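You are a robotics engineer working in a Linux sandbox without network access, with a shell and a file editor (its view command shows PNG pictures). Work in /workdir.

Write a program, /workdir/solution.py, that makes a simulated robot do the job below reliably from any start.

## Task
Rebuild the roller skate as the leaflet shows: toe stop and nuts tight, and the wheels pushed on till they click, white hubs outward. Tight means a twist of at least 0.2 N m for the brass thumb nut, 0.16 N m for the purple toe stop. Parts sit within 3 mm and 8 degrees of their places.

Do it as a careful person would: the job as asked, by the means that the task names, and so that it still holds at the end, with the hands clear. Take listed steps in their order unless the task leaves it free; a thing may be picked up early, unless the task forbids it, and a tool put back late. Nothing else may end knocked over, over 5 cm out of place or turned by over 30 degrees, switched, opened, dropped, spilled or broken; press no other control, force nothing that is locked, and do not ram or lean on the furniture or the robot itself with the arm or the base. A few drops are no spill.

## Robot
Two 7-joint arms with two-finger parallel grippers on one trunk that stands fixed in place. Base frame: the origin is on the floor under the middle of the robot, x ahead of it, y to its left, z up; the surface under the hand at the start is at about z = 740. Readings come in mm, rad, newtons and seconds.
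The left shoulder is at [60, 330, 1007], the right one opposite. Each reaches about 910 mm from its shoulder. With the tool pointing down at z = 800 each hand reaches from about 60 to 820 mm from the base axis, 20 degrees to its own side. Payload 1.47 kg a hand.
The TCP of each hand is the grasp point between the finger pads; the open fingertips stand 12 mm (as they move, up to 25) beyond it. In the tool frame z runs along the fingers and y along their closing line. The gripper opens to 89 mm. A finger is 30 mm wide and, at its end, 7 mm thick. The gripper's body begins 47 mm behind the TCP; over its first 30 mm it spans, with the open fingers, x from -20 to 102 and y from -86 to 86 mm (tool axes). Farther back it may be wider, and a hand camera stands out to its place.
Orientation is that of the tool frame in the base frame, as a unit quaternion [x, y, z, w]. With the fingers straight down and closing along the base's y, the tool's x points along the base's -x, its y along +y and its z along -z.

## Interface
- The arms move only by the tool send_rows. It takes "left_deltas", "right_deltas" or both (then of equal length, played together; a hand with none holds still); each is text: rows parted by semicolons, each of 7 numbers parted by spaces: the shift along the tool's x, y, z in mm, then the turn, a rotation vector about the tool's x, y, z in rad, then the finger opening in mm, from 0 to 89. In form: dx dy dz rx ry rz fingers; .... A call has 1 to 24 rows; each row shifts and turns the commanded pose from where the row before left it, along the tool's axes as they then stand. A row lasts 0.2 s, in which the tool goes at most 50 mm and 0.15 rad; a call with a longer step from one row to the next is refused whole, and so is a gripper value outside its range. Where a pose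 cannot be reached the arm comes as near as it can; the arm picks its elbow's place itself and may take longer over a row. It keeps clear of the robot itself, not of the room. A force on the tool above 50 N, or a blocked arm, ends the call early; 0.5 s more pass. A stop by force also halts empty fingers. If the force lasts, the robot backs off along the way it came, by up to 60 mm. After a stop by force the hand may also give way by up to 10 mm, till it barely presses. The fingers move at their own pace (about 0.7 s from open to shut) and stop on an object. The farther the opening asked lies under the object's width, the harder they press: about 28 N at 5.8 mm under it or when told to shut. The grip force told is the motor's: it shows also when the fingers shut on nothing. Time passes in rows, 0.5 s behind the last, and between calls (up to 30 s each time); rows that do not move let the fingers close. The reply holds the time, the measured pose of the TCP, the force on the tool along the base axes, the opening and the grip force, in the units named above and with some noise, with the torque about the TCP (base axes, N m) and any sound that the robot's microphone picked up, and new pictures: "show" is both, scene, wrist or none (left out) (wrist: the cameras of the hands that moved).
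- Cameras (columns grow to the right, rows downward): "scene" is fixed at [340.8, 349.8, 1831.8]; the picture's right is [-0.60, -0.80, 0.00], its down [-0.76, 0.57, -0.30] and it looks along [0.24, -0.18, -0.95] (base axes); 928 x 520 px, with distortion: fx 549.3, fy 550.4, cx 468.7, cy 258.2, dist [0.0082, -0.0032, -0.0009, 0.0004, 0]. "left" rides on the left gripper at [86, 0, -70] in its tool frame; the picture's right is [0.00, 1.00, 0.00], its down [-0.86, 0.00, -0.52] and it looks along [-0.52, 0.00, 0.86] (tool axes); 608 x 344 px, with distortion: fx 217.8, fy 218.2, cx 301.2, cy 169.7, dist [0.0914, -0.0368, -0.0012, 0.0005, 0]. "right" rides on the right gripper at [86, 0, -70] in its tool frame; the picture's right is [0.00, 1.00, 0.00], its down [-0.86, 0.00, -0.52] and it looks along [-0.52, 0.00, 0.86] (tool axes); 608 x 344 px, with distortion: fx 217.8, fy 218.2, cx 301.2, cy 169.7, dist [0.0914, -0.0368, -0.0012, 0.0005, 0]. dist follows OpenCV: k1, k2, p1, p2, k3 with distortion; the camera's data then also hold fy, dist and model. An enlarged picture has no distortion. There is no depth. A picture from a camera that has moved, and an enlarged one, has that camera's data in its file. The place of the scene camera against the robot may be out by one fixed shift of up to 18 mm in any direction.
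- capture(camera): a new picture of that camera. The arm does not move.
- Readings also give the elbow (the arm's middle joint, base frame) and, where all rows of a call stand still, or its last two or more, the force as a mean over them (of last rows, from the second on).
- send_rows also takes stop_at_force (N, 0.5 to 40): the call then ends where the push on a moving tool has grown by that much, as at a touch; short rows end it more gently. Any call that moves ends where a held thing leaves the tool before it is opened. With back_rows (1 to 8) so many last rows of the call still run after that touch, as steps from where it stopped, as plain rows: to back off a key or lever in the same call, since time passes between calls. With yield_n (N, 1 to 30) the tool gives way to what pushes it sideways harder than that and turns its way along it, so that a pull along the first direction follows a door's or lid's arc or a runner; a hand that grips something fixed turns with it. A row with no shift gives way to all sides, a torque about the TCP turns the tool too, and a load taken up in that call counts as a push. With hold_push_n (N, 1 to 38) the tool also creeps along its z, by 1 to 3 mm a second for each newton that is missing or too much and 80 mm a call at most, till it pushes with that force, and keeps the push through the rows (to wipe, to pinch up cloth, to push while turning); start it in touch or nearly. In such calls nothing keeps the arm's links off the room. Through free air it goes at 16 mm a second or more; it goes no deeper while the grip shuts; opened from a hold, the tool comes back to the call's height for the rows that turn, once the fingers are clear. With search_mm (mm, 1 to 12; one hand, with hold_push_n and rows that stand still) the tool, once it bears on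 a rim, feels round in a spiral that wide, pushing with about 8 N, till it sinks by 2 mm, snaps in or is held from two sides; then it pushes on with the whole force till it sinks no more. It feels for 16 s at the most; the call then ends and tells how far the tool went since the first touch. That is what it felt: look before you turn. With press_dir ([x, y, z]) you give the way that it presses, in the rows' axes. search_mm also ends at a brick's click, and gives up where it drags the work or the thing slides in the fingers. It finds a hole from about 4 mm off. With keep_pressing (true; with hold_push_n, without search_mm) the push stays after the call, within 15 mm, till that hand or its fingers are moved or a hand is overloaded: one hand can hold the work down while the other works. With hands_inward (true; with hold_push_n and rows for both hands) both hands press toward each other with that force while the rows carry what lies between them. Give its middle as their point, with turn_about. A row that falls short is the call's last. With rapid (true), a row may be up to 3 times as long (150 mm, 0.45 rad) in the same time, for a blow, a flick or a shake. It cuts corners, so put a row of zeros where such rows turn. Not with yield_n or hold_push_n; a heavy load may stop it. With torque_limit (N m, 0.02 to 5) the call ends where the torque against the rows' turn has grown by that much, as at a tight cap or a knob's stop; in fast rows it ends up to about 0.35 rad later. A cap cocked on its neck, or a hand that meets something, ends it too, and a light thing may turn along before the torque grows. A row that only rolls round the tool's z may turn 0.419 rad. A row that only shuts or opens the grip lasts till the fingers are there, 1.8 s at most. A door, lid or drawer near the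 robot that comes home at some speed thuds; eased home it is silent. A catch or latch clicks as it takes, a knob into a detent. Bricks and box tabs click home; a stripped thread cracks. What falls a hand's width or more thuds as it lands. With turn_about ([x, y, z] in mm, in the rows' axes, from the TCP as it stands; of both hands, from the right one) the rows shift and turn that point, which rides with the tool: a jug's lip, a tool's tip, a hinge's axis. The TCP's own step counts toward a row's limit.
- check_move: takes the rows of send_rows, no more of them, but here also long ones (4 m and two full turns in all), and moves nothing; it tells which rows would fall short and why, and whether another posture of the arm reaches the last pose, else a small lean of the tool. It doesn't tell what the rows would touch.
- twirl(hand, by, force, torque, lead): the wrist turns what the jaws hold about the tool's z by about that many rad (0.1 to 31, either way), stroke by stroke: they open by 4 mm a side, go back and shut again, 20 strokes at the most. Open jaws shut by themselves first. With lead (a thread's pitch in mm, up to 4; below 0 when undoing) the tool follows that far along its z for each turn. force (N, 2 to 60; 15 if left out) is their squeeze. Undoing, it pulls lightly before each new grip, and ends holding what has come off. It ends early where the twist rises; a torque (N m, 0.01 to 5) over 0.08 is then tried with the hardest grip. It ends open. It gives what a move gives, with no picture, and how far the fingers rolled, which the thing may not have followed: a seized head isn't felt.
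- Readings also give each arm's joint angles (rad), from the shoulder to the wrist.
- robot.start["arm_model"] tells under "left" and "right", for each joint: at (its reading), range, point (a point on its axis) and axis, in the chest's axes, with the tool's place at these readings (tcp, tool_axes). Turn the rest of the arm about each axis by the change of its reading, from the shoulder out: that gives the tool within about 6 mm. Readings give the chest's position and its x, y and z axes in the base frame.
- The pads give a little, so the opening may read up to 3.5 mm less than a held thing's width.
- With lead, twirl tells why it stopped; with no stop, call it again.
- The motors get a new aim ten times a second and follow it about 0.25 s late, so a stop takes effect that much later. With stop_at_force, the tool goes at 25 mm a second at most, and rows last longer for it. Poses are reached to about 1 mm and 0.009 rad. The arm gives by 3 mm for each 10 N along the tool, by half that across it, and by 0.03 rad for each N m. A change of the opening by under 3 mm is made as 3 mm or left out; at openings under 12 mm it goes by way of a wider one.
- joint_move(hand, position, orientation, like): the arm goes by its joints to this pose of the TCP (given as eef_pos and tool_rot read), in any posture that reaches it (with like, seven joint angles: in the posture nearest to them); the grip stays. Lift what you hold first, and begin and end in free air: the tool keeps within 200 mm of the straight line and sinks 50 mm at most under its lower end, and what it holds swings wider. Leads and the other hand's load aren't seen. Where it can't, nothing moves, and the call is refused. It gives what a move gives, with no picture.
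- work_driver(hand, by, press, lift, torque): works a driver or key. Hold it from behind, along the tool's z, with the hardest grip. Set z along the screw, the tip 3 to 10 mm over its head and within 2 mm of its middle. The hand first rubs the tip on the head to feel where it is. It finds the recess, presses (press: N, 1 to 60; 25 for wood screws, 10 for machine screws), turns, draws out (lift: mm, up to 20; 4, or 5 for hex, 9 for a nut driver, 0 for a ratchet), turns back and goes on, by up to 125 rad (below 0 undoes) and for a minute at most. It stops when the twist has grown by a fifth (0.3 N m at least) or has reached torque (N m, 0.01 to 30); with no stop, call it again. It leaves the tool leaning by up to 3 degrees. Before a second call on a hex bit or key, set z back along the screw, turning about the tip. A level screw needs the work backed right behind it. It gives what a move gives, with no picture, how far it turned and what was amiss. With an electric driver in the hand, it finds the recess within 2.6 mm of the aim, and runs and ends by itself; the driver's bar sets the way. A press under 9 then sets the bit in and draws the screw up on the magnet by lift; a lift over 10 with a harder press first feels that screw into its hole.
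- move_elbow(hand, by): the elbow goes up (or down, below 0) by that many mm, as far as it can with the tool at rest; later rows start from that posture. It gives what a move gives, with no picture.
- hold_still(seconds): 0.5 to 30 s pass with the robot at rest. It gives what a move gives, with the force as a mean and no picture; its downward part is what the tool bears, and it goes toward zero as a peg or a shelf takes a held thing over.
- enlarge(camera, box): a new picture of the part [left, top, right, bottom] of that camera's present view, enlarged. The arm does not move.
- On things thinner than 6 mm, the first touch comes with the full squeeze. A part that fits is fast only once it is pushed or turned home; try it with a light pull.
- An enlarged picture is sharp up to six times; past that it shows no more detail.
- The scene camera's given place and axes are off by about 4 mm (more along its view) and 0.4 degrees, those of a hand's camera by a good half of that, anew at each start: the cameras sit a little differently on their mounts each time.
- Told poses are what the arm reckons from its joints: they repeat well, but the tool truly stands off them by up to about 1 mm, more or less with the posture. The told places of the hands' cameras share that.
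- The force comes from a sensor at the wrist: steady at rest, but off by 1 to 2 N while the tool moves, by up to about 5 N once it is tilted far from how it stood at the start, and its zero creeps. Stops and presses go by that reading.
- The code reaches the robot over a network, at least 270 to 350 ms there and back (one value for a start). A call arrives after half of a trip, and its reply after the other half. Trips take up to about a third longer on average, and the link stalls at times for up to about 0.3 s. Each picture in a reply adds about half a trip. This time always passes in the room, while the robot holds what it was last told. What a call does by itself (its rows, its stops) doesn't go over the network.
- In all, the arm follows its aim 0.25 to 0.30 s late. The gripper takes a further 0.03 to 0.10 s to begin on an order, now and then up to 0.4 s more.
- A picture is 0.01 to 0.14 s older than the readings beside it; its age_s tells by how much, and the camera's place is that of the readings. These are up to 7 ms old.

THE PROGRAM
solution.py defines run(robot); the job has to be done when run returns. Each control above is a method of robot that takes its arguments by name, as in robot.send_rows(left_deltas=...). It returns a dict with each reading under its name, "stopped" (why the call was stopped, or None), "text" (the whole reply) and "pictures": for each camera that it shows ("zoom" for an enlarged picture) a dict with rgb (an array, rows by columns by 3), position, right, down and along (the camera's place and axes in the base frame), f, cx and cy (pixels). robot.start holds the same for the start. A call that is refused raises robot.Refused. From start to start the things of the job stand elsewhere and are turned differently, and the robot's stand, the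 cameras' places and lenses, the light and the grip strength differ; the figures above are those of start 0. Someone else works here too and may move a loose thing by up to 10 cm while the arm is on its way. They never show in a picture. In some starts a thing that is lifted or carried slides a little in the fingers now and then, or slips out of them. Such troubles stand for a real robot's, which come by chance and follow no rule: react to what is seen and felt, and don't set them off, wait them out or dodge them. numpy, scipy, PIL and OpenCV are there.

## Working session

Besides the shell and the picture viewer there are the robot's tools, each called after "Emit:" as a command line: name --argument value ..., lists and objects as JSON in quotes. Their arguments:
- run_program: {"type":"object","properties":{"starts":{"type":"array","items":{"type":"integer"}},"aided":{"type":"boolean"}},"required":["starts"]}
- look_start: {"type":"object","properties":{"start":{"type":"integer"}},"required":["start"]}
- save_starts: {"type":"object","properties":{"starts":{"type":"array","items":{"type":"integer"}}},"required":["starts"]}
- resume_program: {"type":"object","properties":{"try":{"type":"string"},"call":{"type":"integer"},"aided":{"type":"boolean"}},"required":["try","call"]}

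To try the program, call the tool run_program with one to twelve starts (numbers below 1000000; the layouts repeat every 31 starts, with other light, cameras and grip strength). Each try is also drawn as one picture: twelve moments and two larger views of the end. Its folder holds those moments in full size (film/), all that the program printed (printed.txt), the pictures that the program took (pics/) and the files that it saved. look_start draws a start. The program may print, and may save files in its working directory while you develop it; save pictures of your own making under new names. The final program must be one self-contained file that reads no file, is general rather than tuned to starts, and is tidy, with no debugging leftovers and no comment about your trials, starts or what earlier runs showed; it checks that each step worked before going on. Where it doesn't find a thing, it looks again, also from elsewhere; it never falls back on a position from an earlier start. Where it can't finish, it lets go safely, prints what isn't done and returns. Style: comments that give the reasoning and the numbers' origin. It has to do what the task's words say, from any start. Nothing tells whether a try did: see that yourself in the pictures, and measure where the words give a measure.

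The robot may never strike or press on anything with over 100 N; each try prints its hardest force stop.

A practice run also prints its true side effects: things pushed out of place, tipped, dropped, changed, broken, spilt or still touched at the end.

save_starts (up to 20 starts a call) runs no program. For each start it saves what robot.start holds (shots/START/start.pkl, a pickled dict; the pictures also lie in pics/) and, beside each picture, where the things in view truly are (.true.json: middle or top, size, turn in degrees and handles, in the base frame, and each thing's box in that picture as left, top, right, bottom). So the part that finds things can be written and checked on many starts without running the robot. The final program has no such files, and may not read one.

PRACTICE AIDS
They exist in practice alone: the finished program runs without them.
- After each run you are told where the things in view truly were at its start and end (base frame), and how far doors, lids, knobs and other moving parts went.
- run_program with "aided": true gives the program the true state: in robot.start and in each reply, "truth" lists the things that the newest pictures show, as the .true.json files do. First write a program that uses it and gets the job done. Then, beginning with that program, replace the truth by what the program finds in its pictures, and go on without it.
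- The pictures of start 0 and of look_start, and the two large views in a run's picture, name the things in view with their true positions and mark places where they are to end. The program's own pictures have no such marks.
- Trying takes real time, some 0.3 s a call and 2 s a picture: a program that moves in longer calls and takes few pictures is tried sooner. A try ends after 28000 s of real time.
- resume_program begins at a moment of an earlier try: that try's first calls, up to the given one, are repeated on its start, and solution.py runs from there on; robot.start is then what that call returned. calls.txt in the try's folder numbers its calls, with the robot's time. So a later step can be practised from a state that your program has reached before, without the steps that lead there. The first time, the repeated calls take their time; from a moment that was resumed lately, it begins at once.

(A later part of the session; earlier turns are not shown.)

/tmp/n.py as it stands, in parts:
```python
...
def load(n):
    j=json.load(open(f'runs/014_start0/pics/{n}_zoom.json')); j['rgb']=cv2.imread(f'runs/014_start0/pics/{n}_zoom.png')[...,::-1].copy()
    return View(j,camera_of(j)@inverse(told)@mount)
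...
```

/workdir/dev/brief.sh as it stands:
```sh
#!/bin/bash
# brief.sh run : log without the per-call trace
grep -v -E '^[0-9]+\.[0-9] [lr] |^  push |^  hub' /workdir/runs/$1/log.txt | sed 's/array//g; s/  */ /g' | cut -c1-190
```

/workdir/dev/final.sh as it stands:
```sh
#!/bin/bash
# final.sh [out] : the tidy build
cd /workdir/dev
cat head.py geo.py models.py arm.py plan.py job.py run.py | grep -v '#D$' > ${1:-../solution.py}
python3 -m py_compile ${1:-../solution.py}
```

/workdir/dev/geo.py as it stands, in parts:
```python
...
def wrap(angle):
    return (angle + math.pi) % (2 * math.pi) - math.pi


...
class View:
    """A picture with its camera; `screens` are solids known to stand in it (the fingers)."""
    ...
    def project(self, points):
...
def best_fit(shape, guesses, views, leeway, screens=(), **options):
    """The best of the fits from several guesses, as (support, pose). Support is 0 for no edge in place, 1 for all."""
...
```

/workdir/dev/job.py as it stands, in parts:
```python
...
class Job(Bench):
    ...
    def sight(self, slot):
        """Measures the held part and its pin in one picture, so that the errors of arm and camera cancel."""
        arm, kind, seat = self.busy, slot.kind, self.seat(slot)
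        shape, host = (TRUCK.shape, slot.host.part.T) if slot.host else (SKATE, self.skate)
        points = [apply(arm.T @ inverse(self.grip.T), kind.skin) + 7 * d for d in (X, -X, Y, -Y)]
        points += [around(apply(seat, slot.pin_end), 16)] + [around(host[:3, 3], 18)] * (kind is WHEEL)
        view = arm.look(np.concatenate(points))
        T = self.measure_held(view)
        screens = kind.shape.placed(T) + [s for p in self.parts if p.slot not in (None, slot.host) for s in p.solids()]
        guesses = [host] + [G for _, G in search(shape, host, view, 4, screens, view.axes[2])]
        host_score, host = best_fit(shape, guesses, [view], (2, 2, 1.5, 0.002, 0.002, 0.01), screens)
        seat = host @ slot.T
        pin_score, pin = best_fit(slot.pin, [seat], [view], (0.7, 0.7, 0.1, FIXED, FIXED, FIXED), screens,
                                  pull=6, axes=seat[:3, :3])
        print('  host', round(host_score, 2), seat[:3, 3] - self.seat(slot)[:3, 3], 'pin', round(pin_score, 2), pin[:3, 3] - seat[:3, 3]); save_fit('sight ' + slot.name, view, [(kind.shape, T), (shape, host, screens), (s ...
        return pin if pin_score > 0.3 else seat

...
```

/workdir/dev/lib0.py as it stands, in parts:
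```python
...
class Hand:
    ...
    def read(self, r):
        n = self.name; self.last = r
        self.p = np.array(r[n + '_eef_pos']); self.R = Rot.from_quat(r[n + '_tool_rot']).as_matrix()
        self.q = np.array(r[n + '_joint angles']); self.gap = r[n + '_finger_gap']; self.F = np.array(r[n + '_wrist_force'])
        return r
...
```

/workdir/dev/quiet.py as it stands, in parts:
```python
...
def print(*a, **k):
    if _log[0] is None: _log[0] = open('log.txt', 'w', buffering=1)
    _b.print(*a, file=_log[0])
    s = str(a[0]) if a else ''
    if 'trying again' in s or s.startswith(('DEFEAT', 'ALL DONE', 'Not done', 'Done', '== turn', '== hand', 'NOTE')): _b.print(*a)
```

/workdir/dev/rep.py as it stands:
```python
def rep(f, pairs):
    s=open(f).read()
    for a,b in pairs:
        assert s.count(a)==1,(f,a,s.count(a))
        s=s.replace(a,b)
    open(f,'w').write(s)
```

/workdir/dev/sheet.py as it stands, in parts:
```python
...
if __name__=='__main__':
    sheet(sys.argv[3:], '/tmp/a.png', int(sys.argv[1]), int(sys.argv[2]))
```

Emit:
run_program --starts '[49,33,34,36,37,39]'

```text
start 49: the program ran to its end; ended at 1540 s after 785 calls; force stops 0; side effects: none; picture: runs/049_start49/film.png
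truly, at the start (base frame, mm): steel washer middle [692.0, 283.0, 760.0], turned -81.0 degrees; orange cushion middle [683.0, 337.0, 756.0], turned -81.0 degrees; blue cushion middle [674.0, 392.0, 755.0], turned -81.0 degrees; steel washer middle [666.0, 446.0, 760.0], turned -81.0 degrees; skate truck middle [561.0, 443.0, 773.0], turned 9.0 degrees; steel washer middle [716.0, -122.0, 760.0], turned -93.0 degrees; orange cushion middle [713.0, -177.0, 756.0], turned -93.0 degrees; blue cushion middle [711.0, -232.0, 755.0], turned -93.0 degrees; steel washer middle [708.0, -286.0, 760.0], turned -93.0 degrees; skate truck middle [604.0, -295.0, 773.0], turned -3.0 degrees; pink wheel middle [588.0, 264.0, 780.0], turned -58.0 degrees; pink wheel middle [578.0, 331.0, 780.0], turned -59.0 degrees; brass thumb nut middle [657.0, 503.0, 755.0], turned -81.0 degrees; pink wheel middle [611.0, -114.0, 780.0], turned -115.0 degrees; pink wheel middle [608.0, -182.0, 780.0], turned -115.0 degrees; brass thumb nut middle [705.0, -344.0, 755.0], turned -93.0 degrees
truly, at the end (base frame, mm): steel washer middle [761.0, 111.0, 912.0], turned -53.0 degrees; orange cushion middle [761.0, 111.0, 921.0], turned -52.0 degrees; blue cushion middle [760.0, 111.0, 938.0], turned -33.0 degrees; steel washer middle [760.0, 111.0, 946.0], turned -46.0 degrees; skate truck middle [773.0, 111.0, 926.0], turned -1.0 degrees; steel washer middle [677.0, 110.0, 946.0], turned -40.0 degrees; orange cushion middle [676.0, 110.0, 921.0], turned -27.0 degrees; blue cushion middle [676.0, 110.0, 938.0], turned -141.0 degrees; steel washer middle [677.0, 110.0, 912.0], turned -1.0 degrees; skate truck middle [663.0, 110.0, 926.0], turned -179.0 degrees; pink wheel middle [652.0, 161.0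, 942.0], turned -179.0 degrees; pink wheel middle [785.0, 162.0, 942.0], turned 179.0 degrees; brass thumb nut middle [760.0, 110.0, 954.0], turned 14.0 degrees; pink wheel middle [653.0, 58.0, 942.0], turned 1.0 degrees; pink wheel middle [784.0, 59.0, 942.0], turned -1.0 degrees; brass thumb nut middle [676.0, 110.0, 954.0], turned -66.0 degrees
Done: the skate is rebuilt.

start 33: the program ran to its end; ended at 1738 s after 798 calls; force stops 0; side effects: none; picture: runs/049_start33/film.png
truly, at the start (base frame, mm): steel washer middle [730.0, 364.0, 760.0], turned -86.0 degrees; orange cushion middle [727.0, 419.0, 756.0], turned -86.0 degrees; blue cushion middle [723.0, 474.0, 755.0], turned -86.0 degrees; steel washer middle [720.0, 529.0, 760.0], turned -86.0 degrees; skate truck middle [615.0, 535.0, 773.0], turned 4.0 degrees; steel washer middle [752.0, -137.0, 760.0], turned -79.0 degrees; orange cushion middle [762.0, -191.0, 756.0], turned -79.0 degrees; blue cushion middle [773.0, -245.0, 755.0], turned -79.0 degrees; steel washer middle [783.0, -299.0, 760.0], turned -79.0 degrees; skate truck middle [684.0, -331.0, 773.0], turned 11.0 degrees; pink wheel middle [625.0, 354.0, 780.0], turned -64.0 degrees; pink wheel middle [621.0, 422.0, 780.0], turned -64.0 degrees; brass thumb nut middle [716.0, 587.0, 755.0], turned -86.0 degrees; pink wheel middle [648.0, -154.0, 780.0], turned -102.0 degrees; pink wheel middle [661.0, -220.0, 780.0], turned -102.0 degrees; brass thumb nut middle [794.0, -356.0, 755.0], turned -79.0 degrees
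truly, at the end (base frame, mm): steel washer middle [760.0, 110.0, 946.0], turned -164.0 degrees; orange cushion middle [760.0, 110.0, 921.0], turned -58.0 degrees; blue cushion middle [761.0, 110.0, 938.0], turned -30.0 degrees; steel washer middle [760.0, 110.0, 912.0], turned -69.0 degrees; skate truck middle [663.0, 110.0, 926.0], turned -178.0 degrees; steel washer middle [677.0, 110.0, 946.0], turned -28.0 degrees; orange cushion middle [675.0, 109.0, 921.0], turned -89.0 degrees; blue cushion middle [676.0, 110.0, 938.0], turned -34.0 degrees; steel washer middle [675.0, 110.0, 912.0], turned -74.0 degrees; skate truck middle [773.0, 111.0, 926.0], turned -1.0 degrees; pink wheel middle [651.0, 161.0, 942.0], turned -178.0 degrees; pink wheel middle [784.0, 162.0, 942.0], turned 179.0 degrees; brass thumb nut middle [760.0, 110.0, 954.0], turned -30.0 degrees; pink wheel middle [654.0, 58.0, 942.0], turned 2.0 degrees; pink wheel middle [783.0, 59.0, 942.0], turned -1.0 degrees; brass thumb nut middle [676.0, 110.0, 954.0], turned 44.0 degrees
rear truck: the truck slipped out of the fingers; trying again
== turn: drag truck left 5.2 [696.4  572.59 793.4 ] [-35.    60.62   0.  ] [ 0.21  0.37 -0.91]
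== turn: drag truck left 5.0 [693.76 575.07 793.7 ] [-70.   0.   0.] [ 0.06  0.07 -1.  ]
== turn over truck: left cost 18.75 w 7.6 z [ 0.22  0.08 -0.97] [ 656.43   30.83 1039.09] 
front truck: the fingers closed to 0.0 mm on the truck; trying again
== turn: drag truck left 5.1 [700.82 577.75 793.04] [-35.    60.62   0.  ] [ 0.21  0.37 -0.91]
== turn over truck: left cost 4.61 w 29.2 z [ 0.32 -0.04 -0.95] [ 656.43   30.83 1012.67] fit
Done: the skate is rebuilt.

start 34: the program ran to its end; ended at 1540 s after 736 calls; force stops 0; side effects: none; picture: runs/049_start34/film.png
truly, at the start (base frame, mm): steel washer middle [710.0, 342.0, 760.0], turned -88.0 degrees; orange cushion middle [708.0, 397.0, 756.0], turned -88.0 degrees; blue cushion middle [706.0, 452.0, 755.0], turned -88.0 degrees; steel washer middle [704.0, 507.0, 760.0], turned -88.0 degrees; skate truck middle [599.0, 516.0, 773.0], turned 2.0 degrees; steel washer middle [721.0, -139.0, 760.0], turned -69.0 degrees; orange cushion middle [740.0, -191.0, 756.0], turned -69.0 degrees; blue cushion middle [760.0, -242.0, 755.0], turned -69.0 degrees; steel washer middle [780.0, -293.0, 760.0], turned -69.0 degrees; skate truck middle [688.0, -343.0, 773.0], turned 21.0 degrees; pink wheel middle [605.0, 336.0, 780.0], turned -65.0 degrees; pink wheel middle [602.0, 403.0, 780.0], turned -65.0 degrees; brass thumb nut middle [701.0, 565.0, 755.0], turned -88.0 degrees; pink wheel middle [622.0, -174.0, 780.0], turned -92.0 degrees; pink wheel middle [646.0, -238.0, 780.0], turned -92.0 degrees; brass thumb nut middle [801.0, -348.0, 755.0], turned -69.0 degrees
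truly, at the end (base frame, mm): steel washer middle [760.0, 110.0, 912.0], turned -160.0 degrees; orange cushion middle [760.0, 110.0, 921.0], turned -57.0 degrees; blue cushion middle [760.0, 111.0, 938.0], turned -32.0 degrees; steel washer middle [760.0, 110.0, 946.0], turned -61.0 degrees; skate truck middle [773.0, 110.0, 926.0], turned 2.0 degrees; steel washer middle [676.0, 110.0, 946.0], turned -31.0 degrees; orange cushion middle [676.0, 110.0, 921.0], turned 8.0 degrees; blue cushion middle [675.0, 110.0, 938.0], turned -11.0 degrees; steel washer middle [676.0, 110.0, 912.0], turned -71.0 degrees; skate truck middle [663.0, 109.0, 926.0], turned 180.0 degrees; pink wheel middle [652.0, 161.0, 942.0], turned 180.0 degrees; pink wheel middle [782.0, 162.0, 942.0], turned -178.0 degrees; brass thumb nut middle [760.0, 110.0, 954.0], turned -2.0 degrees; pink wheel middle [786.0, 59.0, 942.0], turned 2.0 degrees; pink wheel middle [652.0, 58.0, 942.0], turned 0.0 degrees; brass thumb nut middle [676.0, 110.0, 954.0], turned -26.0 degrees
Done: the skate is rebuilt.

start 36: the program ran to its end; ended at 1775 s after 929 calls; force stops 0; side effects: none; picture: runs/049_start36/film.png
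truly, at the start (base frame, mm): steel washer middle [685.0, 360.0, 760.0], turned -101.0 degrees; orange cushion middle [696.0, 414.0, 756.0], turned -101.0 degrees; blue cushion middle [706.0, 468.0, 755.0], turned -101.0 degrees; steel washer middle [717.0, 522.0, 760.0], turned -101.0 degrees; skate truck middle [617.0, 555.0, 773.0], turned -11.0 degrees; steel washer middle [765.0, -25.0, 760.0], turned -86.0 degrees; orange cushion middle [769.0, -80.0, 756.0], turned -86.0 degrees; blue cushion middle [772.0, -135.0, 755.0], turned -86.0 degrees; steel washer middle [776.0, -190.0, 760.0], turned -86.0 degrees; skate truck middle [673.0, -209.0, 773.0], turned 4.0 degrees; pink wheel middle [582.0, 378.0, 780.0], turned -78.0 degrees; pink wheel middle [595.0, 444.0, 780.0], turned -79.0 degrees; brass thumb nut middle [728.0, 579.0, 755.0], turned -101.0 degrees; pink wheel middle [660.0, -29.0, 780.0], turned -109.0 degrees; pink wheel middle [665.0, -96.0, 780.0], turned -109.0 degrees; brass thumb nut middle [779.0, -248.0, 755.0], turned -86.0 degrees
truly, at the end (base frame, mm): steel washer middle [760.0, 111.0, 946.0], turned -60.0 degrees; orange cushion middle [761.0, 110.0, 921.0], turned -67.0 degrees; blue cushion middle [761.0, 111.0, 938.0], turned -49.0 degrees; steel washer middle [761.0, 110.0, 912.0], turned -91.0 degrees; skate truck middle [663.0, 109.0, 926.0], turned 180.0 degrees; steel washer middle [677.0, 110.0, 912.0], turned -78.0 degrees; orange cushion middle [676.0, 110.0, 921.0], turned -130.0 degrees; blue cushion middle [676.0, 110.0, 938.0], turned -134.0 degrees; steel washer middle [677.0, 110.0, 946.0], turned -41.0 degrees; skate truck middle [773.0, 110.0, 926.0], turned 1.0 degrees; pink wheel middle [652.0, 161.0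, 942.0], turned 180.0 degrees; pink wheel middle [783.0, 162.0, 942.0], turned -179.0 degrees; brass thumb nut middle [760.0, 110.0, 954.0], turned -31.0 degrees; pink wheel middle [652.0, 58.0, 942.0], turned 0.0 degrees; pink wheel middle [785.0, 59.0, 942.0], turned 1.0 degrees; brass thumb nut middle [676.0, 110.0, 954.0], turned -75.0 degrees
Done: the skate is rebuilt.

start 37: the program ran to its end; ended at 1664 s after 815 calls; force stops 0; side effects: none; picture: runs/049_start37/film.png
truly, at the start (base frame, mm): steel washer middle [729.0, 320.0, 760.0], turned -91.0 degrees; orange cushion middle [730.0, 375.0, 756.0], turned -91.0 degrees; blue cushion middle [731.0, 430.0, 755.0], turned -91.0 degrees; steel washer middle [732.0, 485.0, 760.0], turned -91.0 degrees; skate truck middle [628.0, 499.0, 773.0], turned -1.0 degrees; steel washer middle [697.0, -146.0, 760.0], turned -83.0 degrees; orange cushion middle [704.0, -200.0, 756.0], turned -83.0 degrees; blue cushion middle [710.0, -255.0, 755.0], turned -83.0 degrees; steel washer middle [716.0, -309.0, 760.0], turned -83.0 degrees; skate truck middle [615.0, -335.0, 773.0], turned 7.0 degrees; pink wheel middle [624.0, 318.0, 780.0], turned -68.0 degrees; pink wheel middle [625.0, 386.0, 780.0], turned -68.0 degrees; brass thumb nut middle [733.0, 543.0, 755.0], turned -91.0 degrees; pink wheel middle [592.0, -155.0, 780.0], turned -106.0 degrees; pink wheel middle [600.0, -222.0, 780.0], turned -106.0 degrees; brass thumb nut middle [723.0, -367.0, 755.0], turned -83.0 degrees
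truly, at the end (base frame, mm): steel washer middle [759.0, 110.0, 912.0], turned -56.0 degrees; orange cushion middle [760.0, 110.0, 921.0], turned -57.0 degrees; blue cushion middle [760.0, 111.0, 938.0], turned -41.0 degrees; steel washer middle [760.0, 110.0, 946.0], turned -74.0 degrees; skate truck middle [773.0, 110.0, 926.0], turned 2.0 degrees; steel washer middle [677.0, 110.0, 946.0], turned -33.0 degrees; orange cushion middle [676.0, 110.0, 921.0], turned 5.0 degrees; blue cushion middle [675.0, 110.0, 938.0], turned -24.0 degrees; steel washer middle [676.0, 110.0, 912.0], turned 6.0 degrees; skate truck middle [663.0, 109.0, 926.0], turned 180.0 degrees; pink wheel middle [652.0, 161.0, 942.0], turned 180.0 degrees; pink wheel middle [782.0, 162.0, 942.0], turned -178.0 degrees; brass thumb nut middle [760.0, 110.0, 954.0], turned -38.0 degrees; pink wheel middle [652.0, 58.0, 942.0], turned 0.0 degrees; pink wheel middle [786.0, 59.0, 942.0], turned 2.0 degrees; brass thumb nut middle [676.0, 110.0, 954.0], turned -49.0 degrees
rear brass thumb nut: the fingers closed to 0.0 mm on the brass thumb nut; trying again
Done: the skate is rebuilt.

start 39: the program ran to its end; ended at 1592 s after 788 calls; force stops 0; side effects: none; picture: runs/049_start39/film.png
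truly, at the start (base frame, mm): steel washer middle [627.0, 257.0, 760.0], turned -93.0 degrees; orange cushion middle [630.0, 311.0, 756.0], turned -93.0 degrees; blue cushion middle [633.0, 366.0, 755.0], turned -93.0 degrees; steel washer middle [636.0, 421.0, 760.0], turned -93.0 degrees; skate truck middle [533.0, 440.0, 773.0], turned -3.0 degrees; steel washer middle [746.0, 3.0, 760.0], turned -93.0 degrees; orange cushion middle [743.0, -52.0, 756.0], turned -93.0 degrees; blue cushion middle [741.0, -107.0, 755.0], turned -93.0 degrees; steel washer middle [738.0, -162.0, 760.0], turned -93.0 degrees; skate truck middle [634.0, -170.0, 773.0], turned -3.0 degrees; pink wheel middle [522.0, 259.0, 780.0], turned -53.0 degrees; pink wheel middle [526.0, 327.0, 780.0], turned -53.0 degrees; brass thumb nut middle [639.0, 479.0, 755.0], turned -93.0 degrees; pink wheel middle [641.0, 11.0, 780.0], turned -115.0 degrees; pink wheel middle [638.0, -57.0, 780.0], turned -115.0 degrees; brass thumb nut middle [735.0, -220.0, 755.0], turned -93.0 degrees
truly, at the end (base frame, mm): steel washer middle [760.0, 111.0, 912.0], turned -58.0 degrees; orange cushion middle [760.0, 111.0, 921.0], turned -165.0 degrees; blue cushion middle [760.0, 110.0, 938.0], turned -90.0 degrees; steel washer middle [760.0, 110.0, 946.0], turned -50.0 degrees; skate truck middle [663.0, 110.0, 926.0], turned -177.0 degrees; steel washer middle [676.0, 110.0, 946.0], turned 173.0 degrees; orange cushion middle [676.0, 110.0, 921.0], turned -100.0 degrees; blue cushion middle [676.0, 110.0, 938.0], turned -139.0 degrees; steel washer middle [676.0, 110.0, 912.0], turned -20.0 degrees; skate truck middle [773.0, 111.0, 926.0], turned 1.0 degrees; pink wheel middle [650.0, 161.0,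 942.0], turned -177.0 degrees; pink wheel middle [784.0, 162.0, 942.0], turned -179.0 degrees; brass thumb nut middle [760.0, 110.0, 954.0], turned 10.0 degrees; pink wheel middle [654.0, 58.0, 942.0], turned 3.0 degrees; pink wheel middle [785.0, 59.0, 942.0], turned 1.0 degrees; brass thumb nut middle [676.0, 110.0, 954.0], turned 41.0 degrees
front left wheel: the wheel slipped out of the fingers; trying again
Done: the skate is rebuilt.
```

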